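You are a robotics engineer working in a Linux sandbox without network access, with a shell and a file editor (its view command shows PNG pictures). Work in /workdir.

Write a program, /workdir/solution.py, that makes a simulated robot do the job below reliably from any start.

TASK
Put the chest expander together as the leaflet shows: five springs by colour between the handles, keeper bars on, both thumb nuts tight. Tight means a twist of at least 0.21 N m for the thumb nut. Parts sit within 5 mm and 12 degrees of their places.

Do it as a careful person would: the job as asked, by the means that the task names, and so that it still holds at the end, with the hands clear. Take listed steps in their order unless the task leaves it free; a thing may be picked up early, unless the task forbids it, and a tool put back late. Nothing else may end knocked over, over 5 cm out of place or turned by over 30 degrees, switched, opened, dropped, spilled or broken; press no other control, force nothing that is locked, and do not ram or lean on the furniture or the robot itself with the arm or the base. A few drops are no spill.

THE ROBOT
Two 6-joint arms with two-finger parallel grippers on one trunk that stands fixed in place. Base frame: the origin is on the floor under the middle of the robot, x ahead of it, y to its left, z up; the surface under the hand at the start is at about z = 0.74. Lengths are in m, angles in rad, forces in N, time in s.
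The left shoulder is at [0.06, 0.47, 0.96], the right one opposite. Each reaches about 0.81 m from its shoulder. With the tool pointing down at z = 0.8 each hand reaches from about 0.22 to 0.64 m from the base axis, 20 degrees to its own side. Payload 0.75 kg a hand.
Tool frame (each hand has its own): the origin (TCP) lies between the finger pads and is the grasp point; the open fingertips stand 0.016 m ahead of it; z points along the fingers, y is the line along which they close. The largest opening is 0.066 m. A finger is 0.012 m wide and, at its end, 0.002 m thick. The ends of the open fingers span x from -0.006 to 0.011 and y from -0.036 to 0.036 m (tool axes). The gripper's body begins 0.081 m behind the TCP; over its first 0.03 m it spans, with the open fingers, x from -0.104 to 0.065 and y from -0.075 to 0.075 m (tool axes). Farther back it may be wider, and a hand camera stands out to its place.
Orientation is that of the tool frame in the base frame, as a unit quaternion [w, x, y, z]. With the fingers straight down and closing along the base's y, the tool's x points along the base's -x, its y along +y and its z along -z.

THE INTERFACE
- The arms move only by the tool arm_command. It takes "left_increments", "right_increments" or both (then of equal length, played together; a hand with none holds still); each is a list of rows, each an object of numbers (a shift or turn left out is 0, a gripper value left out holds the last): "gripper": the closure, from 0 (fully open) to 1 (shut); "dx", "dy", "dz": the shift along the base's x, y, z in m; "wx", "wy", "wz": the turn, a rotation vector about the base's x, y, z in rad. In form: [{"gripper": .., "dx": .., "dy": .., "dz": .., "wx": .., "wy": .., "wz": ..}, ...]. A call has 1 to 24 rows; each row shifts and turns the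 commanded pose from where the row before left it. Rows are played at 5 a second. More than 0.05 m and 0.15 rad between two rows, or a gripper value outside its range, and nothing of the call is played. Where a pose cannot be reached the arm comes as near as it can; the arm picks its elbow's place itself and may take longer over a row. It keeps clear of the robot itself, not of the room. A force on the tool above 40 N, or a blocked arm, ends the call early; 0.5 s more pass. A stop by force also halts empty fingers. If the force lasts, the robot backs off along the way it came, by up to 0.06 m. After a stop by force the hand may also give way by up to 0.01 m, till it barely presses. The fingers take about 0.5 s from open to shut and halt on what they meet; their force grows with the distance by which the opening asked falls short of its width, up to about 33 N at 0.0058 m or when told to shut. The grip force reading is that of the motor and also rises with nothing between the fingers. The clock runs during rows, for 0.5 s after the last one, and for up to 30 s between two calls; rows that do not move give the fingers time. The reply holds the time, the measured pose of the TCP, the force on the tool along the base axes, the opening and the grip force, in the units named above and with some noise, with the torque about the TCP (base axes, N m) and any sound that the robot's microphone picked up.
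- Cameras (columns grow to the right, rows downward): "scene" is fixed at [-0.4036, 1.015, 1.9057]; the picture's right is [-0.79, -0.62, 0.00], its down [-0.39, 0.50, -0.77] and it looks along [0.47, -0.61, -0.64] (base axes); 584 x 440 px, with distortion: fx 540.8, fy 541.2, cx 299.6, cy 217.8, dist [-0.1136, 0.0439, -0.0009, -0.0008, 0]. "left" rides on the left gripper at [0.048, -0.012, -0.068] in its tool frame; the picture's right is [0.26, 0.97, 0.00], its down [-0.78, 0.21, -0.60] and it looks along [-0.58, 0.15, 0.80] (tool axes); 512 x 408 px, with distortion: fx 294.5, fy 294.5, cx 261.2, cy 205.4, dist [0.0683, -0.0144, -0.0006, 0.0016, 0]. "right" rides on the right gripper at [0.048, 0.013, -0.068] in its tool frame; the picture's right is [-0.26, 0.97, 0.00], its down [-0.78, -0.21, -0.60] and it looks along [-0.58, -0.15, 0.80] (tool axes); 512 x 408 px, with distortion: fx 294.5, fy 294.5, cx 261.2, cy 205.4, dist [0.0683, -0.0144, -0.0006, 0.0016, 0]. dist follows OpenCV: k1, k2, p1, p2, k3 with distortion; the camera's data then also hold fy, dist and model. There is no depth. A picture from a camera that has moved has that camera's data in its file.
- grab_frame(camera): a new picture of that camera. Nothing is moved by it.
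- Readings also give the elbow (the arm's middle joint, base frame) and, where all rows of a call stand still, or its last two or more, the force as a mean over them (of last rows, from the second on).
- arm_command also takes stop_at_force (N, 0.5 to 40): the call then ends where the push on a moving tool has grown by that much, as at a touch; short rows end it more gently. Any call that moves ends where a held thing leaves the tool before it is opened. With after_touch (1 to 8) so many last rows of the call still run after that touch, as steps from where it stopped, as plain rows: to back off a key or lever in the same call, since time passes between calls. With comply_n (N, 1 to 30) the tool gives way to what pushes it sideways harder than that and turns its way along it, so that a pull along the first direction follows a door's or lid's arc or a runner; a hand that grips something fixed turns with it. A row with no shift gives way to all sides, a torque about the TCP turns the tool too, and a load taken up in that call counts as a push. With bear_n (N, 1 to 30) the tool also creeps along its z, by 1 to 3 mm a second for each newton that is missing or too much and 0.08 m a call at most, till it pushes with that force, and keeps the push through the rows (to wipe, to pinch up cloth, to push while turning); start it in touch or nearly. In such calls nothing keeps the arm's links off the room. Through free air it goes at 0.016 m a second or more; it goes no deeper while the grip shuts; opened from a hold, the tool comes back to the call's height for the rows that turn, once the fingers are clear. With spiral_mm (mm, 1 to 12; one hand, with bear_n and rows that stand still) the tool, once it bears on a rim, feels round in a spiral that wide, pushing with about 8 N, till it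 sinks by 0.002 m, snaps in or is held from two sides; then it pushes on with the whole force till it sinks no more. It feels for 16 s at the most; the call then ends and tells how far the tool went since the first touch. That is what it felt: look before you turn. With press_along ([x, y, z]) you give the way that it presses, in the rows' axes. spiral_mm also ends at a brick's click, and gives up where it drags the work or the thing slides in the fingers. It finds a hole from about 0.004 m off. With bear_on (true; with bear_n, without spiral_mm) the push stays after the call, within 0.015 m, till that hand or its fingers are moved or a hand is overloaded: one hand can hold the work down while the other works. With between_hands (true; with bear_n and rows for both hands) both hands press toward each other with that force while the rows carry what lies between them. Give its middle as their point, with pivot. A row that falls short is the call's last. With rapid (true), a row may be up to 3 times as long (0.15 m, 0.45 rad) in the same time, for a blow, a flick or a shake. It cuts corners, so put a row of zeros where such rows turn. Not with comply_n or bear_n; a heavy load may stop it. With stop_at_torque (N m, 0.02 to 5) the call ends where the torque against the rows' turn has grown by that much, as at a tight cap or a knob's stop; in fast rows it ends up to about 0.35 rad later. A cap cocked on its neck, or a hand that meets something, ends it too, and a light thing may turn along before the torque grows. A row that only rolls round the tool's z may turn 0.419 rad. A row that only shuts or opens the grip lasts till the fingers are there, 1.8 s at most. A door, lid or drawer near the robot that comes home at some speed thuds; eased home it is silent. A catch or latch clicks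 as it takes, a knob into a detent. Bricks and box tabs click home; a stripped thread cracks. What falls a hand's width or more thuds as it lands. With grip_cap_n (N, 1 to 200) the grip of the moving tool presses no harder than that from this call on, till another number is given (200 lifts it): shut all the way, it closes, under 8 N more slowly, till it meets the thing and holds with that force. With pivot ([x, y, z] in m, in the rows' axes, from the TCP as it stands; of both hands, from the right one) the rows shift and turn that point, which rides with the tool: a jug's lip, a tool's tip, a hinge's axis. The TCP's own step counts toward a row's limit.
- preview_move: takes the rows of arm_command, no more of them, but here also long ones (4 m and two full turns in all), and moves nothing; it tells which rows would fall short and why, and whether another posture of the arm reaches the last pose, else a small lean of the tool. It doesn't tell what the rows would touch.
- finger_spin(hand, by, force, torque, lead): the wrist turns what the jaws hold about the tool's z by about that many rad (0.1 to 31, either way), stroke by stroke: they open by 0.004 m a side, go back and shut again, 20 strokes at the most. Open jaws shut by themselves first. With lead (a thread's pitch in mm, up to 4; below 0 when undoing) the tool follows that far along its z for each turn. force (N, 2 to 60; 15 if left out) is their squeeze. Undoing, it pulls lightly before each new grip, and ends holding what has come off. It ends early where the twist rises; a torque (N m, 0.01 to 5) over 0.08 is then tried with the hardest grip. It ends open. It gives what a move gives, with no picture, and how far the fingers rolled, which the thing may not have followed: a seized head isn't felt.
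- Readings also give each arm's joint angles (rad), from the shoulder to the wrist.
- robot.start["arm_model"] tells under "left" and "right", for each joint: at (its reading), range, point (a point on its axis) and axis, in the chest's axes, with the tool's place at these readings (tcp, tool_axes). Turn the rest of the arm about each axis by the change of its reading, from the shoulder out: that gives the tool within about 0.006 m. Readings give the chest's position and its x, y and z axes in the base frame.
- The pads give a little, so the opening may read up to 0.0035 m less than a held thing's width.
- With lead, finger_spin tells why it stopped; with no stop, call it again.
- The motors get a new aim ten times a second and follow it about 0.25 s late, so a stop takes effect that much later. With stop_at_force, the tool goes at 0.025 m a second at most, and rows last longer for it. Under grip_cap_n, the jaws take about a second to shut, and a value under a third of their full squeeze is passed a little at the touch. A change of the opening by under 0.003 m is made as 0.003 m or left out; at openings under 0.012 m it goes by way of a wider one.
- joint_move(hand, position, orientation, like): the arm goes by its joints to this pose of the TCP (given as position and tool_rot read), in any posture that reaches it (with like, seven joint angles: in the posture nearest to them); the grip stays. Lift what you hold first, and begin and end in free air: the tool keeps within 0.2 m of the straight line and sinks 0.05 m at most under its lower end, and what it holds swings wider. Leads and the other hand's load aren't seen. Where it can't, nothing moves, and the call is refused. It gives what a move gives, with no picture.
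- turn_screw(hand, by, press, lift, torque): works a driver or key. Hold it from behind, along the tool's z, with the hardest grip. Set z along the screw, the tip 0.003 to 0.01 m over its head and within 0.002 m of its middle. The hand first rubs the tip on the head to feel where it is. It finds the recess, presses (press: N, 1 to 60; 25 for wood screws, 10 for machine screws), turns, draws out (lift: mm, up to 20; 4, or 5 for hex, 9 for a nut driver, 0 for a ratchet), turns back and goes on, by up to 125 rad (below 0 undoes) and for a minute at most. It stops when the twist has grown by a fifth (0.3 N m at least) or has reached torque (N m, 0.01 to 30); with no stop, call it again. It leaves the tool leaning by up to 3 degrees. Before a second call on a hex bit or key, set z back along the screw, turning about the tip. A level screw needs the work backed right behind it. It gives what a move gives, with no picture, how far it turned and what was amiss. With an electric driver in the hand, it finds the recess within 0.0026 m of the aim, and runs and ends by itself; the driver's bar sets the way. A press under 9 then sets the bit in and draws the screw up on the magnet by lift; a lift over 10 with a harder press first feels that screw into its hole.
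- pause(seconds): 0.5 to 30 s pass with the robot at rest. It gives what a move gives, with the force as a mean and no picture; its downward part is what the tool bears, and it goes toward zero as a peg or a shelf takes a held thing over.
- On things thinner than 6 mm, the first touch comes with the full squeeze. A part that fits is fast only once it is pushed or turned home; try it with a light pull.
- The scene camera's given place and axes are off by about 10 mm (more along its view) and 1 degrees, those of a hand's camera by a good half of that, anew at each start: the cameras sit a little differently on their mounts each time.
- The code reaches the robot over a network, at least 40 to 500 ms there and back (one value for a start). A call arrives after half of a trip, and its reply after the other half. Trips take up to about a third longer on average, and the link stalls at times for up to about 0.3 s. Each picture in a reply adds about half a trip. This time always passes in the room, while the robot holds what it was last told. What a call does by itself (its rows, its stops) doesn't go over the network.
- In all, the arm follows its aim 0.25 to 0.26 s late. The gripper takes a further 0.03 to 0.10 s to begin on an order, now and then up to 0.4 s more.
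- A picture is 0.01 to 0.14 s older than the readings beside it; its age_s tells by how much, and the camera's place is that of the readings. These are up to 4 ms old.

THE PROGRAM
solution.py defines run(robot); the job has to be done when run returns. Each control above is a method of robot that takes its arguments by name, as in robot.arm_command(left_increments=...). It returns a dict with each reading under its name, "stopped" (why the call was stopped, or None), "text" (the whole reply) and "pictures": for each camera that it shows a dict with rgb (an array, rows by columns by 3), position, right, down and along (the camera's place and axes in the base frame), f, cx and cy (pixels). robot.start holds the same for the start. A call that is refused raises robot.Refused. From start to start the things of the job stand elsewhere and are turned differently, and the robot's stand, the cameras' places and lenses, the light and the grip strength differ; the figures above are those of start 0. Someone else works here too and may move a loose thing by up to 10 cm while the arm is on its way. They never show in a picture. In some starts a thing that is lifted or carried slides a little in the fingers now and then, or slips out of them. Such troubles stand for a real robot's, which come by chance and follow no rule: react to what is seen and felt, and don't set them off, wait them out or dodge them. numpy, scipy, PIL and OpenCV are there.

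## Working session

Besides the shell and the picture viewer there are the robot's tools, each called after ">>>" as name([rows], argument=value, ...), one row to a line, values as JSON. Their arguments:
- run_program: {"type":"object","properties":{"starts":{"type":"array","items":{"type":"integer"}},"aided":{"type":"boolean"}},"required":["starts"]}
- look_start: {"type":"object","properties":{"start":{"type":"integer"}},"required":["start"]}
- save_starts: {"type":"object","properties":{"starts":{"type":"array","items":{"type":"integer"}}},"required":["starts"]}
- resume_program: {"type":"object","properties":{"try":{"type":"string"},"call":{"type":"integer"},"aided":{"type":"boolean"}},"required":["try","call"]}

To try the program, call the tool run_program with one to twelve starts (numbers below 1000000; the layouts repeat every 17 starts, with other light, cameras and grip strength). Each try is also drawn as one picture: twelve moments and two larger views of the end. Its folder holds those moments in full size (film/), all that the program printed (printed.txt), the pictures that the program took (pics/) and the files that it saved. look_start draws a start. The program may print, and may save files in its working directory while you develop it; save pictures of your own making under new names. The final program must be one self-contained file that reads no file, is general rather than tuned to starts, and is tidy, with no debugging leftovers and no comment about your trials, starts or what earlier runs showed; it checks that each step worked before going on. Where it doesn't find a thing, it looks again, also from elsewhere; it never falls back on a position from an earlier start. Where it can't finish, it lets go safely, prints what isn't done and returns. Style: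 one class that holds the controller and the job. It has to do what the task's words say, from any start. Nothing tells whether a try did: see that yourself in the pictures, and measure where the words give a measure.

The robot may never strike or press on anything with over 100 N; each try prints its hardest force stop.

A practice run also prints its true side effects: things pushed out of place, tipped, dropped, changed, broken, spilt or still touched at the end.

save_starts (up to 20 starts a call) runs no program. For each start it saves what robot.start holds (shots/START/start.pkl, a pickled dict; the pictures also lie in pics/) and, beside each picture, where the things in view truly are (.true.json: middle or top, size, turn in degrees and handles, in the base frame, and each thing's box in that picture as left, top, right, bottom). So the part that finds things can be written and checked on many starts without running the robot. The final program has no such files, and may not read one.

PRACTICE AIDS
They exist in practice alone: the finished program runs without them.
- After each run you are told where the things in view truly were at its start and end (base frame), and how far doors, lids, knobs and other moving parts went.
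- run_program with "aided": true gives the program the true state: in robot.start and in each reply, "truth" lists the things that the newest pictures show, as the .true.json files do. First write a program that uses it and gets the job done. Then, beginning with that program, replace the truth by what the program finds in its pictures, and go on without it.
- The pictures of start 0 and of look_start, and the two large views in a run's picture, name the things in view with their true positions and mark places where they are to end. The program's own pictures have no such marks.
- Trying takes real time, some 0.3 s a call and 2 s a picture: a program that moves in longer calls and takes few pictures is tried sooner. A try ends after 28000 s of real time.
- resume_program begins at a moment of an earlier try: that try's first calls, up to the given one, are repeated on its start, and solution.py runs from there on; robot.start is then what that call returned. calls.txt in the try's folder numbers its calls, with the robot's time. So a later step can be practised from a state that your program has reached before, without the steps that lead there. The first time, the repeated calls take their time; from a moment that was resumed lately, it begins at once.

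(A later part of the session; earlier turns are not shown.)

```bash
cd /workdir; cat src/b_filter.py src/c_motion.py
```

```text
    def __init__(self, robot):
        self.robot, self.reply = robot, robot.start
        self.random = np.random.default_rng(0)
        self.doubt = np.zeros((0, 0))
        self.arms = self.left, self.right = self.new_arm("left", 1), self.new_arm("right", -1)
        handle, keeper, nut, quarter = handle_shape(), keeper_shape(), nut_shape(), np.pi / 2
        handle.holds = holds([((0, y, 3), yaw, 23.2, 0, False) for y in (14, -14) for yaw in (quarter, -quarter)]
                             + [((-85, 0, 9), yaw, 25.6, 0.15, True) for yaw in (quarter, -quarter)], (0, 0.15, -0.15))
        keeper.holds = holds([((0, 0, 3), yaw, 20, 0, False) for yaw in (quarter, -quarter)], (0, 0.15, -0.15, 0.28, -0.28))
        nut.holds = holds([((4 * np.cos(yaw), 4 * np.sin(yaw), 3.5), yaw, 27.2, 0, False)
                           for yaw in np.arange(12) * np.pi / 6])
        self.handles = [self.new_part("handle", handle, 2 * np.pi, 0.004, 0.012) for _ in range(2)]
        self.springs = [self.new_part(colour + " spring", spring_shape(colour), np.pi, 0.019, 0.0)
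                        for colour in ("yellow", "blue", "red", "blue", "yellow")]
        for spring in self.springs:
            spring.model.holds = holds([((x, 0, -3.5), yaw, 12.9, 0, True) for x, yaw in ((90, 0), (-90, np.pi))])
        self.boards = [self.new_part(tint + " board", board_shape(tint, rails), np.pi, 0.0, BOARD)
                       for tint, rails in (("beige", ()), ("dark", (-120, 120)))]
        self.keepers = [self.new_part("keeper bar", keeper, np.pi, 0.007, 0.009) for _ in range(2)]
        self.nuts = [self.new_part("thumb nut", nut, 0.0, 0.007, 0.013) for _ in range(2)]
        self.parts = self.boards + self.handles + [self.springs[k] for k in (2, 1, 3, 0, 4)] + self.keepers + self.nuts

    # ------------------------------------------------------------------------------ the filter

    def new_state(self, sigmas):
        first = len(self.doubt)
        self.doubt = np.pad(self.doubt, (0, len(sigmas)))
        self.doubt[first:, first:] = spread(*sigmas)
        return slice(first, first + len(sigmas))

    def new_arm(self, name, side):
        start = self.robot.start
        model, picture = start["arm_model"][name], start["pictures"][name]
        chest = frame(start["chest position"], np.transpose(start["chest axes"]))
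        axes = np.array(model["axis"])[JOINTS] @ chest[:3, :3].T
        arm = SimpleNamespace(
            name=name, side=side, zero=np.array(model["at"])[JOINTS], limits=np.array(model["range"])[JOINTS],
            points=carry(chest, np.array(model["point"])[JOINTS]), axes=axes / np.linalg.norm(axes, axis=1)[:, None],
            home=chest @ step(twist(frame(model["tcp"], np.transpose(model["tool_axes"])))),
            joints=np.array(start[name + "_joint angles"])[JOINTS], width=start[name + "_grip_width"],
            offsets=np.zeros(6), play=np.zeros(6), shift=np.zeros(3), bias=np.zeros(6), band=self.BAND, part=None,
            at_offsets=self.new_state([0.04] * 6), at_play=self.new_state(self.PLAY),
            at_shift=self.new_state([0.004] * 3), at_mount=self.new_state([0.005] * 3 + [0.008] * 3))
        arm.aim = arm.joints
        camera = frame(picture["position"], np.transpose([picture[axis] for axis in ("right", "down", "along")]))
        arm.mount = inverse(chain(arm, arm.joints)[0]) @ step(twist(camera))
        arm.lens = np.array([[picture["f"], 0, picture["cx"]], [0, picture["f"], picture["cy"]], [0, 0, 1]])
        true_lens = arm.lens + np.diag([0, picture["fy"] - picture["f"], 0])
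        arm.grid = cv2.initUndistortRectifyMap(true_lens, np.array(picture["dist"], float), None, arm.lens,
                                               picture["rgb"].shape[1::-1], cv2.CV_32FC1)
        return arm

    def new_part(self, name, model, period, height, rim):
        """period: the turn after which it looks alike; height: its usual place over the table; rim: of its outline."""
        return SimpleNamespace(at=self.new_state([0.0] * 6), name=name, kind=name.split()[-1], model=model,
                               period=period, height=height, rim=rim, home=None, pose=None, holder=None, missing=False)

    def tool(self, arm):
        """Where the tool truly is."""
        return frame(arm.shift) @ chain(arm, arm.joints + arm.offsets + arm.play)[0]

    def tool_rates(self, arm):
        rates = np.zeros((6, len(self.doubt)))
        twists = adjoint(frame(arm.shift)) @ chain(arm, arm.joints + arm.offsets + arm.play)[1]
        rates[:, arm.at_offsets], rates[:, arm.at_play], rates[:3, arm.at_shift] = twists, twists, np.eye(3)
        return rates

    def camera(self, arm):
        return self.tool(arm) @ arm.mount

    def place(self, part):
        """Where a part is in the room; part.pose is in the tool's frame while a hand holds it."""
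        return self.tool(part.holder) @ part.pose if part.holder else part.pose

    def place_rates(self, part):
        rates = self.tool_rates(part.holder) if part.holder else np.zeros((6, len(self.doubt)))
        if part.at:
            rates[:, part.at] = adjoint(self.place(part))
        return rates

    def in_camera(self, arm, part):
        """The part's pose in an arm's camera, and how that changes with the state."""
        camera, place, rates = self.camera(arm), self.place(part), self.tool_rates(arm)
        rates[:, arm.at_mount] = adjoint(camera)
        return inverse(camera) @ place, adjoint(inverse(place)) @ (self.place_rates(part) - rates)

    def correct(self, change):
        for arm in self.arms:
            arm.offsets, arm.play = arm.offsets + change[arm.at_offsets], arm.play + change[arm.at_play]
            arm.shift, arm.mount = arm.shift + change[arm.at_shift], arm.mount @ step(change[arm.at_mount])
        for part in self.parts:
            if part.pose is not None:
                part.pose = part.pose @ step(change[part.at])

    def fuse(self, expect, measured, info, pull=0.0):
        """Updates the filter with a measured pose; expect() gives the filter's own idea of it, with rates."""
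        total = np.zeros(len(self.doubt))
        for _ in range(3):
            expected, rates = expect()
            gain = self.doubt @ rates.T @ np.linalg.inv(np.eye(6) + info @ rates @ self.doubt @ rates.T)
            change = gain @ (info @ (twist(inverse(expected) @ measured) + rates @ total) + pull)
            self.correct(change - total)
            total = change
        self.doubt = self.doubt - gain @ info @ rates @ self.doubt
        self.doubt = (self.doubt + self.doubt.T) / 2

    def absorb(self, reply):
        """Takes in the readings of a reply. A joint that has moved has a new slack."""
        self.reply = reply
        for arm in self.arms:
            joints = np.array(reply[arm.name + "_joint angles"])[JOINTS]
            travel = np.abs(joints - arm.joints)
            arm.joints, arm.width = joints, reply[arm.name + "_grip_width"]
            kept = np.exp(-travel / 0.03)
            arm.play = arm.play * kept
            self.doubt[arm.at_play] *= kept[:, None]
            self.doubt[:, arm.at_play] *= kept
            self.doubt[arm.at_play, arm.at_play] += np.diag((1 - kept ** 2) * self.PLAY ** 2)
            self.doubt[arm.at_offsets, arm.at_offsets] += np.eye(6) * 0.001 ** 2 * travel.max()
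        return reply

    @staticmethod
    def shaken(part, shift, rise):
        """The doubt of a part whose rim may have gone so far sideways and so far up or down."""
        radius = (part.model.high - part.model.low).max() / 2
        roll = min(shift * 50, 0.4) if part.kind == "spring" else rise / radius
        return spread(shift, shift, rise, roll, rise / radius, min(shift / radius, 0.4))

    @staticmethod
    def slid(part, amount):
        """The doubt of a held part that may have slid along the pads or turned between them."""
        lever = adjoint(inverse(part.pose) @ frame(TIP))
        most = [1, 0.0005, 1, 1 if part.holder.hold.round else 0.008, 1, 0.015]
        return lever @ spread(*np.minimum(amount * np.array([0.001, 0.0004, 0.001, 0.03, 0.03, 0.012]), most)) @ lever.T

    def shake(self, parts, shift, rise=0.0):
        for part in parts:
            self.doubt[part.at, part.at] += self.shaken(part, shift, rise)

    def forget(self, part, pose, doubt=0.0):
        """Gives a part a new pose that owes nothing to what was known of it."""
        self.doubt[part.at], self.doubt[:, part.at] = 0, 0
        self.doubt[part.at, part.at], part.pose, part.holder = doubt, pose, None

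    def hand_over(self, part, holder):
        """From now on the part moves with the holder's tool, or with nothing."""
        place, rates = self.place(part), self.place_rates(part)
        part.holder, part.pose = holder, inverse(self.tool(holder)) @ place if holder else place
        change = np.eye(len(self.doubt))
        change[part.at] = adjoint(inverse(place)) @ (rates - (self.tool_rates(holder) if holder else 0))
        self.doubt = change @ self.doubt @ change.T

    # ---------------------------------------------------------------------------------- seeing

    def develop(self, arm, picture):
        """Undistorts a picture, finds the fingers in it and masks them."""
        image = cv2.remap(picture["rgb"].astype(np.float32), *arm.grid, cv2.INTER_CUBIC, None, cv2.BORDER_REPLICATE)
        (xs, ys), (rows, columns) = arm.grid, image.shape[:2]
        valid = (xs > 3) & (xs < columns - 4) & (ys > 2) & (ys < rows - 3)
        valid[[0, -1]], valid[:, [0, -1]] = False, False
        view = prepare(image, valid)
        view.arm, view.lens, view.fits, view.things = arm, arm.lens, {}, []
        if arm.width > 0.06 and np.trace(self.doubt[arm.at_mount, arm.at_mount][:3, :3]) > 0.0005 ** 2:
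            fingers = SimpleNamespace(name="fingers", model=finger_shape(arm.width), pose=np.eye(4), holder=arm, at=None)
            view.things = [(fingers.model, inverse(arm.mount))]
            fit = self.fit(view, fingers, 0.0)
            if fit and fit.support > 0.7:
                self.fuse(lambda: self.in_camera(arm, fingers), fit.pose, fit.info, fit.pull)
        xs, ys = np.meshgrid(np.arange(1.5, columns, 4), np.arange(1.5, rows, 4))
        rays = np.c_[xs.ravel(), ys.ravel(), np.ones(xs.size)] @ np.linalg.inv(arm.lens).T
        hand = hand_shape(arm.width)
        hand.planes.pop()
        covered = hidden(hand, arm.mount[:3, 3], carry(arm.mount, rays), 8e-4).reshape(xs.shape)
        view.valid = valid & (cv2.resize(covered.astype(np.float32), (columns, rows)) < 0.3)
        view.blurred = {}
        return view

    def stage(self, view):
        """Lists everything that may hide a part, posed in the camera's frame."""
        other = self.other(view.arm)
        things = [(part.model, self.place(part)) for part in self.parts if part.pose is not None]
        back = inverse(self.camera(view.arm))
        view.things = [(model, back @ pose) for model, pose in things + [(hand_shape(other.width), self.tool(other))]]

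    def other(self, arm):
        return self.right if arm is self.left else self.left

    @staticmethod
    def in_sight(view, points, things):
        """Which points of the camera's frame are in the picture and not behind one of the things."""
        clear = (points[:, 2] > 0.02) & view.valid[pixels(view, points)]
        for model, pose in things:
            middle, radius = carry(pose, (model.low + model.high) / 2), np.linalg.norm(model.high - model.low) / 2
            nearest = points * np.clip(points @ middle / np.square(points).sum(1), 0, 1)[:, None]
            near = np.flatnonzero(clear & (np.linalg.norm(nearest - middle, axis=1) < radius + 0.005))
            if len(near):
                back = inverse(pose)
                clear[near] = ~hidden(model, back[:3, 3], carry(back, points[near]))
        return clear

    def fit(self, view, part, extra, narrow=None):
        """Looks for a part about where it is expected, with some extra doubt. None if too little of it is in sight."""
        model = part.model
        expected, rates = self.in_camera(view.arm, part)
        doubt = rates @ self.doubt @ rates.T + extra
        if narrow is not None:
            doubt = np.linalg.solve(np.eye(6) + doubt @ narrow, doubt)
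        others = [(m, p) for m, p in view.things if m is not model or np.abs(p - expected).max() > 1e-6]

        def visible(pose):
            chosen = outline(model, inverse(pose)[:3, 3])
            clear = self.in_sight(view, carry(pose, np.vstack([model.points[chosen], model.spots + (0, 0, 5e-4)])),
                                  others + [(model, pose)])
            chosen, spots = chosen[clear[:len(chosen)]], np.flatnonzero(clear[len(chosen):])
            return (chosen, spots) if image_edges(view, model, pose, chosen)[3].sum() > 50 else None

        samples = visible(expected)
        pose = samples and search(view, model, expected, doubt, *samples, self.random)
        for _ in range(2):
            samples = samples and visible(pose)
            if not samples:
                return None
            fit = refine(view, model, pose, expected, doubt, samples[0])
            pose = fit.pose
        spots = samples[1]
        cues = view.cues[(SENSES + model.tints[spots], *pixels(view, carry(pose, model.spots[spots])))]
        fit.tint = (cues.sum() + 1) / (len(cues) + 1)
        fit.share = len(samples[0]) / len(outline(model, inverse(pose)[:3, 3]))
        return fit

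    def unrest(self, part):
        """Four doubts for a part: it has stayed put, or has moved a little, somewhat or much."""
        if part.holder:
            return [self.slid(part, amount) for amount in (0, 0.5, 1.5, 5)]
        return [self.shaken(part, *level) for level in ((0, 0), (0.0015, 0.0003), (0.004, 0.003), (0.015, 0.004))]

    def track(self, view, part, wanted):
        """Follows a known part into a picture. A wanted one is sought further off, too."""
        levels, best = self.unrest(part), None
        self.stage(view)
        for extra in levels[1:] if wanted else levels[1:2]:
            fit = self.fit(view, part, extra)
            if fit and fit.share > 0.6 and fit.support < 0.45:
                part.missing = True
            if fit and fit.tint > 0.35 and not self.taken(view, part, fit) and (
                    not best or fit.support > best.support + 0.05):
                best = fit
            if best and best.support > 0.8:
                break
        if not best or best.support < (0.63 if wanted else 0.72):
            return
        expected, rates = self.in_camera(view.arm, part)
        lead = best.info @ twist(inverse(expected) @ best.pose) + best.pull

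        def evidence(level):
            doubt = rates @ self.doubt @ rates.T + levels[level]
            blend = np.eye(6) + doubt @ best.info
            return lead @ np.linalg.solve(blend, doubt @ lead) / 2 - np.linalg.slogdet(blend)[1] / 2 - 3 * level

        best.level = max(range(len(levels)), key=evidence)
        if wanted or best.level < 2:
            self.doubt[part.at, part.at] += levels[best.level]
            self.accept(view, part, best)

    def accept(self, view, part, fit):
        self.fuse(lambda: self.in_camera(view.arm, part), fit.pose, fit.info, fit.pull)
        view.fits[id(part)], part.missing = fit, False

    def detect(self, view, part):
        """Seeks a part of unknown place all over the table in a picture."""
        corner, pitch = np.array([0.15, view.arm.side * 0.28 - 0.5]), 0.0015
        height = TABLE + part.height
        above = prepare(*from_above(view, self.camera(view.arm), height + part.rim, corner, (440, 668), pitch))
        scores, headings = match(blurred_cues(above, 2.5)[:, ::2, ::2], part.model, part.period, 2 * pitch)
        rows, columns = np.nonzero((scores == cv2.dilate(scores, np.ones((9, 9)))) & above.valid[::2, ::2])
        doubt = spread(0.2, 0.2, 0.005, 0.4 if part in self.springs else 0.025, 0.025, 1.0)
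        if part in self.boards:
            doubt = spread(0.2, 0.2, 0.0003, 0.001, 0.001, 1.0)
        found = []
        for k in np.argsort(-scores[rows, columns])[:6]:
            row, column = rows[k], columns[k]
            if scores[row, column] < 0.7:
                break
            pose = flat(*corner + 2 * pitch * np.array([column, row]), height, headings[row, column])
            self.forget(part, pose, doubt)
            self.stage(view)
            sight = carry(inverse(pose), self.camera(view.arm)[:3, 3])
            narrow = spread(0, 0, 0, 0, 0, 1 / 0.06)
            narrow[:3, :3] = (np.eye(3) - np.outer(sight, sight) / (sight @ sight)) / 0.004 ** 2
            fit = self.fit(view, part, 0.0, narrow)
            self.note(view, part, fit, scores[row, column])
            if fit and fit.support > 0.68 and fit.tint > 0.45 and fit.share > 0.5 and not self.taken(view, part, fit):
                found.append((fit.support + scores[row, column], k, pose, fit))
        if not found:
            return self.forget(part, None)
        _, _, pose, fit = max(found)
        self.forget(part, pose, doubt)
        self.accept(view, part, fit)

    def taken(self, view, part, fit):
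        """Whether another part of the same kind already lies where this one seems to be."""
        spot = carry(self.camera(view.arm), fit.pose[:3, 3])
        return not part.holder and any(
            np.linalg.norm(other.pose[:3, 3] - spot) < 0.012 for other in self.parts
            if other is not part and other.pose is not None and not other.holder and other.kind == part.kind)

    def study(self, view, wanted=()):
        """Follows the known parts that a picture shows well, then seeks the wanted ones of unknown place."""
        eye = self.camera(view.arm)[:3, 3]
        unknown = [part for part in wanted if part.pose is None]
        for part in self.parts:
            if part.pose is not None:
                distance = np.linalg.norm(self.place(part)[:3, 3] - eye)
                if part in wanted or (eye[2] > TABLE + 0.25 if part in self.boards else distance < 0.33):
                    self.track(view, part, part in wanted)
        for part in unknown:
            self.detect(view, part)
        return all(id(part) in view.fits for part in wanted)

    def note(self, *args):
        pass

    # ---------------------------------------------------------------------------------- moving

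    def call(self, control, **arguments):
        reply = self.absorb(getattr(self.robot, control)(**arguments))
        if reply["stopped"]:
            for arm in self.arms:
                if arm.name + "_increments" in arguments:
                    arm.aim = arm.joints
        return reply

    def reach(self, arm, goal, near=None, elbow=0.5):
        """The joint readings that put the tool truly at the goal, or None if the arm cannot take that pose well."""
        bearing = -np.arctan2(*(goal[:3, 3] - arm.points[1])[1::-1])
        seed = near if near is not None else np.array([bearing, 0, 1.2, 0, 1.4, bearing + yaw_of(goal) + np.pi])
        joints = solve(arm, frame(-arm.shift) @ goal, seed + arm.offsets)
        if joints is None:
            return None
        joints = joints - arm.offsets
        joints[5] = wrap(joints[5])
        inside = (joints > arm.limits[:, 0] + 0.06).all() and (joints < arm.limits[:, 1] - 0.06).all()
        return joints if inside and joints[2] > elbow and abs(joints[3]) < 1.5 and joints[4] > 0.25 else None

    def move(self, arm, goal, pace=1.0, touch=False):
        target = self.reach(arm, goal, elbow=0.3)
        if target is None:
            raise RuntimeError(f"the {arm.name} hand cannot reach {goal[:3, 3].round(2)}")
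        self.drive(arm, target - arm.play * np.exp(-np.abs(target - arm.joints) / 0.03), pace, touch)

    def drive(self, arm, target, pace=1.0, touch=False):
        """Takes the tool along a straight line to these joint readings, aiming past each joint's friction."""
        start = arm.joints
        begin, end = chain(arm, start)[0], chain(arm, target)[0]
        span = max(np.linalg.norm(end[:3, 3] - begin[:3, 3]) / 0.04, np.abs(target - start).max() / 0.11)
        count = int(np.ceil(1.5 * span / pace + 1e-6))
        rows, before, aim = [], start, chain(arm, arm.aim)[0]
        for share in 0.5 - 0.5 * np.cos(np.pi * np.arange(1, count + 1) / count):
            joints = start + share * (target - start)
            on_line = frame((begin + share * (end - begin))[:3, 3], chain(arm, joints)[0][:3, :3])
            straight = solve(arm, on_line, joints)
            joints = straight if straight is not None and straight[2] > 0.3 else joints
            sense = np.sign(joints - before) * (np.abs(joints - start) > 0.001)
            before, arm.aim = joints, joints + arm.bias + arm.band * sense
            rows += self.rows(aim, chain(arm, arm.aim)[0])
            aim = chain(arm, arm.aim)[0]
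        for first in range(0, len(rows), 24):
            stopped = self.call("arm_command", **{arm.name + "_increments": rows[first:first + 24]})["stopped"]
            if stopped:
                raise RuntimeError(stopped)
        if not touch:
            error, far = target - arm.joints, np.abs(target - start).max() > 0.1
            arm.bias = arm.bias + error * (0.9 if far else 0.3)
            arm.band = np.clip(arm.band + error * sense * (0.03 if far else 0.15), 0.5 * self.BAND, 1.6 * self.BAND)

    @staticmethod
    def rows(begin, end):
        change = np.r_[end[:3, 3] - begin[:3, 3], twist(end @ inverse(begin))[3:]]
        count = int(max(np.linalg.norm(change[:3]) / 0.049, np.linalg.norm(change[3:]) / 0.148)) + 1
        return [dict(zip(("dx", "dy", "dz", "wx", "wy", "wz"), map(float, change / count))) for _ in range(count)]

    def miss(self, arm, goal, points=((0, 0, 0.012),)):
        """How far these points of the tool are from where the goal would put them."""
        return carry(self.tool(arm), points) - carry(goal, points)

    def nudge(self, arm, goal, points=((0, 0, 0.012),), touch=False, pace=1.0):
        """A small correction. A heavy joint takes part only if it gains more than its sticking costs."""
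        tool, twists = self.tool(arm), self.tool_rates(arm)[:, arm.at_offsets]
        weights = np.array([1, 1, 0.5]) / np.sqrt(len(points))
        rates = np.vstack([(twists[:3] + np.cross(twists[3:].T, point).T) * weights[:, None]
                           for point in carry(tool, points)] + [0.04 * twists[3:]])
        gap = np.r_[(-self.miss(arm, goal, points) * weights).ravel(), 0.04 * twist(goal @ inverse(tool))[3:]]
        options = []
        for heavy in itertools.product((0, 1), repeat=3):
            used = np.array(heavy + (1, 1, 1))
            change = np.linalg.lstsq(rates * used, gap, rcond=None)[0]
            cost = np.square(gap - rates @ change).sum() + np.square(rates * used * 0.0025).sum()
            options.append((cost, heavy, change))
        self.drive(arm, arm.joints + min(options)[2], pace, touch)

    def settle(self, arm, goal, within, points=((0, 0, 0.012),), height=0.0015, tries=10):
        """Corrects the pose until the points are close enough to their places, or the tool proves to be held up."""
        bias, held_up = arm.bias, 0
        for _ in range(tries):
            miss = self.miss(arm, goal, points)
            if np.linalg.norm(miss[:, :2], axis=1).max() < within and abs(miss[:, 2].mean()) < height:
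                return True
            held_up = held_up + 1 if miss[:, 2].mean() > height else 0
            if held_up > 3:
                break
            self.nudge(arm, goal, points)
        arm.bias = bias
        return False

    def grip(self, arm, width, **options):
        closure = float(np.clip(1 - width / self.OPEN, 0, 1))
        self.call("arm_command", **{arm.name + "_increments": [{"gripper": closure}]}, **options)

    def look(self, arm, *wanted):
        """Takes a picture at rest and learns from it. Tells whether all wanted parts were made out."""
        self.call("pause", seconds=0.5)
        view = self.develop(arm, self.robot.grab_frame(camera=arm.name)["pictures"][arm.name])
        self.view = view
        return self.study(view, wanted)

    def viewpoint(self, arm, spot, distance, yaw=np.pi, tilts=(0, 0.25, 0.5)):
        """A tool pose within reach from which the camera has the spot above the middle of its picture."""
        for tilt, swing in itertools.product(tilts, (0, 0.4, -0.4, 0.8, -0.8)):
            pose = downward((0, 0, 0), yaw + swing, tilt)
            pose = frame(spot - carry(pose @ arm.mount, distance * np.array([0, -0.28, 0.96]))) @ pose
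            if self.reach(arm, pose) is not None:
                return pose
        return None

    def travel(self, arm, goal, pace=1.0):
        """Goes to a pose at a height that clears everything on the table."""
        here = self.tool(arm)
        if np.linalg.norm((goal - here)[:2, 3]) > 0.03 or np.linalg.norm(twist(inverse(here) @ goal)[3:]) > 0.3:
            self.make_room(arm, goal)
            self.rise(arm)
            if goal[2, 3] < self.CLEAR - 0.01:
                self.move(arm, raised(goal, self.CLEAR - goal[2, 3]), pace)
        self.move(arm, goal, pace)

    def make_room(self, arm, goal):
        """Sends the other hand to its side if it is in the way."""
        other = self.other(arm)
        gaps = np.linspace(self.tool(arm)[:2, 3], goal[:2, 3], 9) - self.tool(other)[:2, 3]
        if np.linalg.norm(gaps, axis=1).min() < 0.235 or (arm.side * gaps[:, 1]).min() < 0.12:
            self.rest(other)

    def rise(self, arm):
        here = self.tool(arm)
        if here[2, 3] < self.CLEAR - 0.01:
            self.move(arm, raised(here, self.CLEAR - here[2, 3]), pace=0.5)

    def rest(self, arm):
        self.rise(arm)
        self.move(arm, downward((0.36, arm.side * 0.45, 1.0), np.pi))
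```

```bash
cd /workdir; cat src/d_survey.py src/e_handle.py
```

```text
    # ---------------------------------------------------------------------------- the overview

    def survey(self):
        """Finds all parts, calibrates both arms on them and maps the bare table."""
        for arm in self.arms:
            self.grip(arm, self.OPEN)
            self.rest(arm)
        views = []

        def look_from(arm, pose, parts):
            if pose is not None:
                self.travel(arm, pose)
                self.look(arm, *parts)
                views.append((arm, arm.joints, SimpleNamespace(image=self.view.image, valid=self.view.valid, lens=arm.lens)))

        lots = self.handles + self.keepers + self.nuts, self.springs
        for arm, board, parts in zip(self.arms, self.boards, lots):
            for x, y, z in itertools.product((0.33, 0.42, 0.25), (0.35, 0.25, 0.45), (1.08, 1.0)):
                if board.pose is None:
                    look_from(arm, downward((x, arm.side * y, z), np.pi), [board])
            if board.pose is None:
                raise RuntimeError(f"the {board.name} is not to be seen")
            for x, y, distance, swing in ((0, 0, 0.38, 0), (-0.04, 0.05, 0.3, 0.5), (0.02, 0, 0.3, -0.5),
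                                          (-0.05, -0.17, 0.36, 0), (-0.1, -0.3, 0.42, -0.2)):
                spot = board.pose[:3, 3] + (x, arm.side * y, 0)
                look_from(arm, self.viewpoint(arm, spot, distance, np.pi + arm.side * swing), [board] + parts)
        for part in self.parts:
            if part.pose is None:
                self.find(part)
        self.map_table(views)

    def find(self, part):
        """Seeks a part, first about where it was last seen, then over both halves of the table."""
        spots = [] if part.pose is None else [np.r_[part.pose[:2, 3], TABLE]] * 2
        middle = (self.boards[0].pose[:3, 3] + self.boards[1].pose[:3, 3]) / 2
        side = -1 if part in self.springs else 1
        spots += [middle + (x, half * y, 0) for half in (side, -side) for y in (0.33, 0.13, 0.48) for x in (-0.07, 0.08)]
        for k, spot in enumerate(spots):
            arm = min(self.arms, key=lambda arm: self.distance(arm, spot[:2]))
            pose = self.viewpoint(arm, spot, 0.3, np.pi + (0.35 if k % 2 else -0.35))
            if pose is None:
                continue
            self.travel(arm, pose)
            if part.pose is None or not self.look(arm, part):
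                self.forget(part, None)
                self.look(arm, part)
            if part.pose is not None:
                return
        raise RuntimeError(f"a {part.name} is not to be seen")

    @staticmethod
    def footprint(parts, poses=None, margin=0.0):
        """The cells of the map that these parts cover."""
        cells = np.zeros(MAP_SIZE[::-1], np.uint8)
        for part, pose in zip(parts, poses or [part.pose for part in parts]):
            (x0, y0, _), (x1, y1, _) = part.model.low - margin, part.model.high + margin
            corners = carry(pose, [(x0, y0, 0), (x1, y0, 0), (x1, y1, 0), (x0, y1, 0)])[:, :2]
            cv2.fillConvexPoly(cells, np.rint((corners - MAP_CORNER) / MAP_PITCH).astype(np.int32), 1)
        return cells > 0

    def map_table(self, views):
        """Marks the cells that have the table's own colour, or that only a part or a board covers."""
        covered = self.footprint(self.parts, margin=0.012)
        around = self.footprint(self.boards, margin=0.05) & ~covered
        votes = np.zeros(covered.shape)
        for arm, joints, view in views:
            camera = frame(arm.shift) @ chain(arm, joints + arm.offsets)[0] @ arm.mount
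            view.image = cv2.GaussianBlur(view.image, (0, 0), 1.2)
            image, valid = from_above(view, camera, TABLE, MAP_CORNER, MAP_SIZE, MAP_PITCH)
            if (valid & around).sum() > 200:
                ratio = np.log(image.clip(5) / np.median(image[valid & around], axis=0))
                alike = (np.ptp(ratio, axis=2) < 0.17) & (np.abs(ratio.mean(2) + 0.05) < 0.45)
                votes += valid * np.where(alike, 1.5, -1)
        bare = cv2.morphologyEx((votes > 0).astype(np.uint8), cv2.MORPH_OPEN, np.ones((3, 3)))
        count, labels = cv2.connectedComponents(bare)
        bare = np.isin(labels, [k for k in range(1, count) if (labels[around] == k).sum() > 50])
        hull = np.zeros(bare.shape, np.uint8)
        cv2.fillConvexPoly(hull, cv2.convexHull(np.argwhere(bare | self.footprint(self.boards))[:, ::-1].astype(np.int32)), 1)
        self.table = cv2.morphologyEx((bare | covered).astype(np.uint8), cv2.MORPH_CLOSE, np.ones((5, 5))) & hull > 0

    # ------------------------------------------------------------------- taking and laying down

    @staticmethod
    def level(pose):
        return flat(*pose[:3, 3], yaw_of(pose))

    def grasp_frame(self, part):
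        """The part's pose as the holds are reckoned from it: a spring's roll and a doubtful slant do not count."""
        if part in self.springs:
            along = part.pose[:3, 0]
            across = np.cross((0, 0, -1 if part.holder else 1), along)
            across /= np.linalg.norm(across)
            return frame(part.pose[:3, 3], np.c_[along, across, np.cross(along, across)])
        return self.level(part.pose) if not part.holder and part.pose[2, 2] > 0.998 else part.pose

    def carrying(self, arm, goal, rise=0.0):
        """The tool pose that has the held part so far above the goal."""
        return raised(goal, rise) @ inverse(self.grasp_frame(arm.part))

    @staticmethod
    def alike(part, pose):
        """All poses in which the part would lie just as in this one."""
        return [pose @ flat(0, 0, 0, yaw) for yaw in np.arange(0, 6.2, part.period or np.pi / 6)]

    def crowded(self, part, tool, width):
        """Whether the opened fingers would meet another part."""
        points = np.array([(x * (1 + rise / 25), side * (width / 2 + thick * (0.002 + rise * 4.5e-4)), 0.016 - rise * 1e-3)
                           for x in (-0.004, 0.003, 0.01) for side in (1, -1) for thick in (0, 1) for rise in (0, 6, 12, 20, 30)])
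        return any(inside(other.model, carry(inverse(other.pose) @ tool, points), 5e-4) for other in self.parts
                   if other is not part and other not in self.boards and other.pose is not None and not other.holder)

    def ways(self, arm, part, start, goal):
        """The cost of each hold for carrying a part from start to goal, and the goal's best form for it."""
        poses = np.array([hold.pose for hold in part.model.holds])
        goals = self.alike(part, goal)
        there = np.array([strain(arm, goal @ poses) for goal in goals])
        costs = np.array([hold.cost for hold in part.model.holds]) + strain(arm, start @ poses) + there.min(0)
        return costs, [goals[k] for k in there.argmin(0)]

    def best_way(self, part, goal, arms, suits=lambda hold, end: True):
        """Arm, hold and goal for one carry, or None if no single arm can do it."""
        start, options = self.grasp_frame(part), []
        for arm in arms:
            costs, goals = self.ways(arm, part, start, goal)
            options += [(cost, arm, hold, end) for cost, hold, end in zip(costs, part.model.holds, goals)
                        if cost < np.inf and suits(hold, end)]
        for cost, arm, hold, end in sorted(options, key=lambda option: option[0]):
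            if all(self.reach(arm, raised(pose @ hold.pose, rise), elbow=0.42) is not None
                   for pose in (start, end) for rise in (0, 0.08)) and not self.crowded(part, start @ hold.pose, hold.width + 0.008):
                return SimpleNamespace(cost=cost, arm=arm, hold=hold, goal=end)
        return None

    def free_poses(self, model, height, ignored, yaws, rank, margin, count=12):
        """For each heading, the best-ranked places where a model fits on the bare table."""
        others = [part for part in self.parts if part not in ignored and part.pose is not None and not part.holder]
        free = (self.table & ~self.footprint(others, margin=margin)).astype(np.uint8)
        for yaw in yaws:
            (x0, y0, _), (x1, y1, _) = model.low, model.high
            corners = carry(flat(0, 0, 0, yaw), [(x0, y0, 0), (x1, y0, 0), (x1, y1, 0), (x0, y1, 0)])[:, :2] / MAP_PITCH
            half = int(np.abs(corners).max()) + 1
            kernel = cv2.fillConvexPoly(np.zeros((2 * half + 1,) * 2, np.uint8), np.rint(corners + half).astype(np.int32), 1)
            places = MAP_CORNER + MAP_PITCH * np.argwhere(cv2.erode(free, kernel, borderValue=0))[:, ::-1]
            for k in np.argsort(rank(places, yaw))[:count * 4:4]:
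                yield flat(*places[k], height, yaw)

    def distance(self, arm, places):
        return np.linalg.norm(places - arm.points[1][:2], axis=-1)

    def stopover(self, part, goal, last):
        """A way to a free place from which the last arm can take the part on to its goal."""
        start = self.grasp_frame(part)
        first = min(self.arms, key=lambda arm: self.distance(arm, start[:2, 3]))
        padded = SimpleNamespace(low=part.model.low - 0.008, high=part.model.high + 0.008)
        options = []
        for pose in self.free_poses(padded, TABLE + (0.0075 if part in self.springs else 0), [part],
                                    np.arange(0, part.period or 0.1, np.pi / 6),
                                    lambda places, yaw: np.maximum(np.maximum(self.distance(first, places), self.distance(last, places)), 0.5)
                                    + 0.05 * np.linalg.norm(places - start[:2, 3], axis=1), 0.015):
            options.append((self.ways(first, part, start, pose)[0].min() + self.ways(last, part, pose, goal)[0].min(), pose))
        for cost, pose in sorted(options, key=lambda option: option[0])[:8]:
            way = cost < np.inf and self.best_way(part, pose, [first])
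            if way:
                return way
        raise RuntimeError(f"a {part.name} is out of reach")

    def grasp(self, part, way, margin=0.006):
        """Shuts the fingers on a part, after a look from above and another from close by."""
        arm, hold = way.arm, way.hold
        goal = self.grasp_frame(part) @ hold.pose
        for rise in (0.08, 0.022):
            self.travel(arm, raised(goal, rise))
            if not self.look(arm, part):
                part.missing = True
                raise RuntimeError("it is not where it was")
            before, goal = goal, self.grasp_frame(part) @ hold.pose
            if np.abs(twist(inverse(before) @ goal) / ([0.012] * 3 + [0.12] * 3)).max() > 1:
                raise RuntimeError("it has been moved")
        self.grip(arm, hold.width + 2 * margin)
        self.settle(arm, raised(goal, 0.018), 0.0015, height=0.003)
        self.move(arm, raised(goal, 0.003))
        self.settle(arm, goal, 0.001, height=0.001, tries=5)
        self.shake([part], 0.0005)
        if np.linalg.norm(self.miss(arm, goal)) > 0.0035:
            raise RuntimeError("the fingers do not get to it")
        self.grip(arm, 0.0)
        self.report("gripped", part, mm(arm.width), six(inverse(goal) @ self.tool(arm)))
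        if not -0.005 < arm.width - hold.width < 0.003:
            self.grip(arm, hold.width + 2 * margin)
            raise RuntimeError("the fingers missed it")
        # The shut fingers have centred the part and squared it to their faces.
        tips = self.tool(arm) @ frame(TIP)
        off = twist(inverse(tips) @ self.grasp_frame(part) @ hold.pose @ frame(TIP))
        off *= (0, 1, 0, 0, 0, part.period > 0)
        off[3] = 0 if hold.round else np.arcsin((inverse(tips) @ part.pose)[1, 2])
        self.forget(part, frame(TIP) @ step(-off) @ inverse(tips) @ part.pose)
        part.holder, arm.part, arm.hold = arm, part, hold
        self.doubt[part.at, part.at] += self.slid(part, 1.0)

    def pick(self, part, way):
        if part.pose[2, 3] < TABLE + BOARD + 0.003:
            part.home = self.level(part.pose)
        self.grasp(part, way)
        self.move(way.arm, raised(self.tool(way.arm), 0.035), pace=0.4)

    def check_hold(self, arm, *others):
        """Checks by the opening and by a picture that the part is in the hand, and learns how it sits there."""
        part = arm.part
        if arm.width < arm.hold.width - 0.006:
            raise RuntimeError("it has slipped out")
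        self.look(arm, part, *others)
        self.report("held", part, mm(arm.width), six(part.pose @ arm.hold.pose))
        return id(part) in self.view.fits

    def let_go(self, arm, margin=0.004):
        """Opens a little, rises clear, and only then opens wide."""
        part, arm.part = arm.part, None
        self.hand_over(part, None)
        self.shake([part], 0.0008, 0.002)
        self.grip(arm, arm.hold.width + 2 * margin)
        self.move(arm, raised(self.tool(arm), 0.03), pace=0.4)
        self.grip(arm, self.OPEN)
        self.move(arm, raised(self.tool(arm), 0.04))

    def lay(self, arm, goal, within=0.002, watched=False):
        """Lays the held part down; goal() tells where. The other hand's camera may help."""
        part = arm.part
        if np.linalg.norm(self.miss(arm, self.carrying(arm, goal()))[0, :2]) > 0.02:
            self.travel(arm, self.carrying(arm, goal(), 0.04), pace=0.7)
            self.check_hold(arm)
            self.move(arm, self.carrying(arm, goal(), 0.007), pace=0.5)
        else:
            self.move(arm, raised(self.tool(arm), 0.004), pace=0.5)
            self.check_hold(arm)
        if watched:
            self.look(self.other(arm), *self.handles)
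        corners = carry(part.pose, np.array([part.model.low, part.model.high]) * (1, 1, 0))
        self.settle(arm, self.carrying(arm, goal(), 0.0025), within, corners, 0.001)
        self.report("laid", part, six(inverse(goal()) @ self.place(part)), self.reply[arm.name + "_contact_force"])
        self.let_go(arm)
        self.rests(part, goal()[2, 3])
        part.missing = not self.look(arm, part)
        self.report("lies", part, six(inverse(goal()) @ self.place(part)))

    def rests(self, part, height):
        """Tells the filter that a part lies level at this height."""
        self.fuse(lambda: (part.pose, adjoint(inverse(part.pose)) @ self.place_rates(part)),
                  flat(*part.pose[:2, 3], height, yaw_of(part.pose)), spread(0, 0, 1 / 0.0002, 1 / 0.002, 1 / 0.002, 0))

    def off(self, part, goal):
        """How far the rim of a part is from where the goal would have it."""
        corners = np.array(list(itertools.product(*zip(part.model.low, part.model.high))))
        if not part.period:
            return np.linalg.norm(part.pose[:3, 3] - goal[:3, 3])
        return min(np.linalg.norm(carry(part.pose, corners) - carry(pose, corners), axis=1).max()
                   for pose in self.alike(part, goal))

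    def bring(self, part, goal, arm, within=0.002, watched=False):
        """One carry toward a place on the table: to the place itself, or else to a stopover on the way there."""
        near = self.off(part, goal()) < 0.018
        way = self.best_way(part, goal(), [arm], lambda hold, end: not near or np.trace(inverse(end) @ part.pose) > 3)
        if way and way.cost < 1:
            turned = inverse(goal()) @ way.goal
            if watched:
                self.watch(self.other(arm))
            (self.grasp if near else self.pick)(part, way)
            self.lay(arm, lambda: goal() @ turned, within, watched)
        else:
            way = self.stopover(part, goal(), arm)
            self.report("stopover", part, way.arm.name, six(way.goal), way.hold.tilt, way.hold.lean)
            self.pick(part, way)
            self.lay(way.arm, lambda: way.goal)

    def choose_site(self):
        """The middle of the expander, x toward the left handle: on bare table, each stud well within an arm's reach."""
        outline_ = SimpleNamespace(low=np.array([-0.218, -0.066, 0]), high=np.array([0.218, 0.066, 0]))
        ignored = self.handles + self.keepers + self.nuts + self.springs

        def rank(places, yaw):
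            half = 0.12 * np.array([np.cos(yaw), np.sin(yaw)])
            far = np.maximum(self.distance(self.left, places + half), self.distance(self.right, places - half))
            return np.maximum(far, 0.53) + 0.03 * abs(yaw - np.pi / 2) + 0.05 * far

        options = [(rank(pose[:2, 3], yaw_of(pose)) - 2 * margin, pose) for margin in (0.012, 0.008, 0.004)
                   for pose in self.free_poses(outline_, TABLE, ignored, np.radians(np.arange(30, 151, 3)), rank, margin, 1)]
        if not options:
            raise RuntimeError("there is no room on the table")
        return min(options, key=lambda option: option[0])[1]

    def parking(self, part, arm):
        """A free place beside the work, well within an arm's reach."""
        def rank(places, yaw):
            aside = np.linalg.norm(places - self.site[:2, 3], axis=1)
            return np.abs(self.distance(arm, places) - 0.42) + 0.1 * aside + 10 * np.maximum(0.3 - aside, 0)

        padded = SimpleNamespace(low=part.model.low - 0.02, high=part.model.high + 0.02)
        return next(self.free_poses(padded, TABLE, [part], [np.pi / 2], rank, 0.01))

    def report(self, *args):
        pass
```

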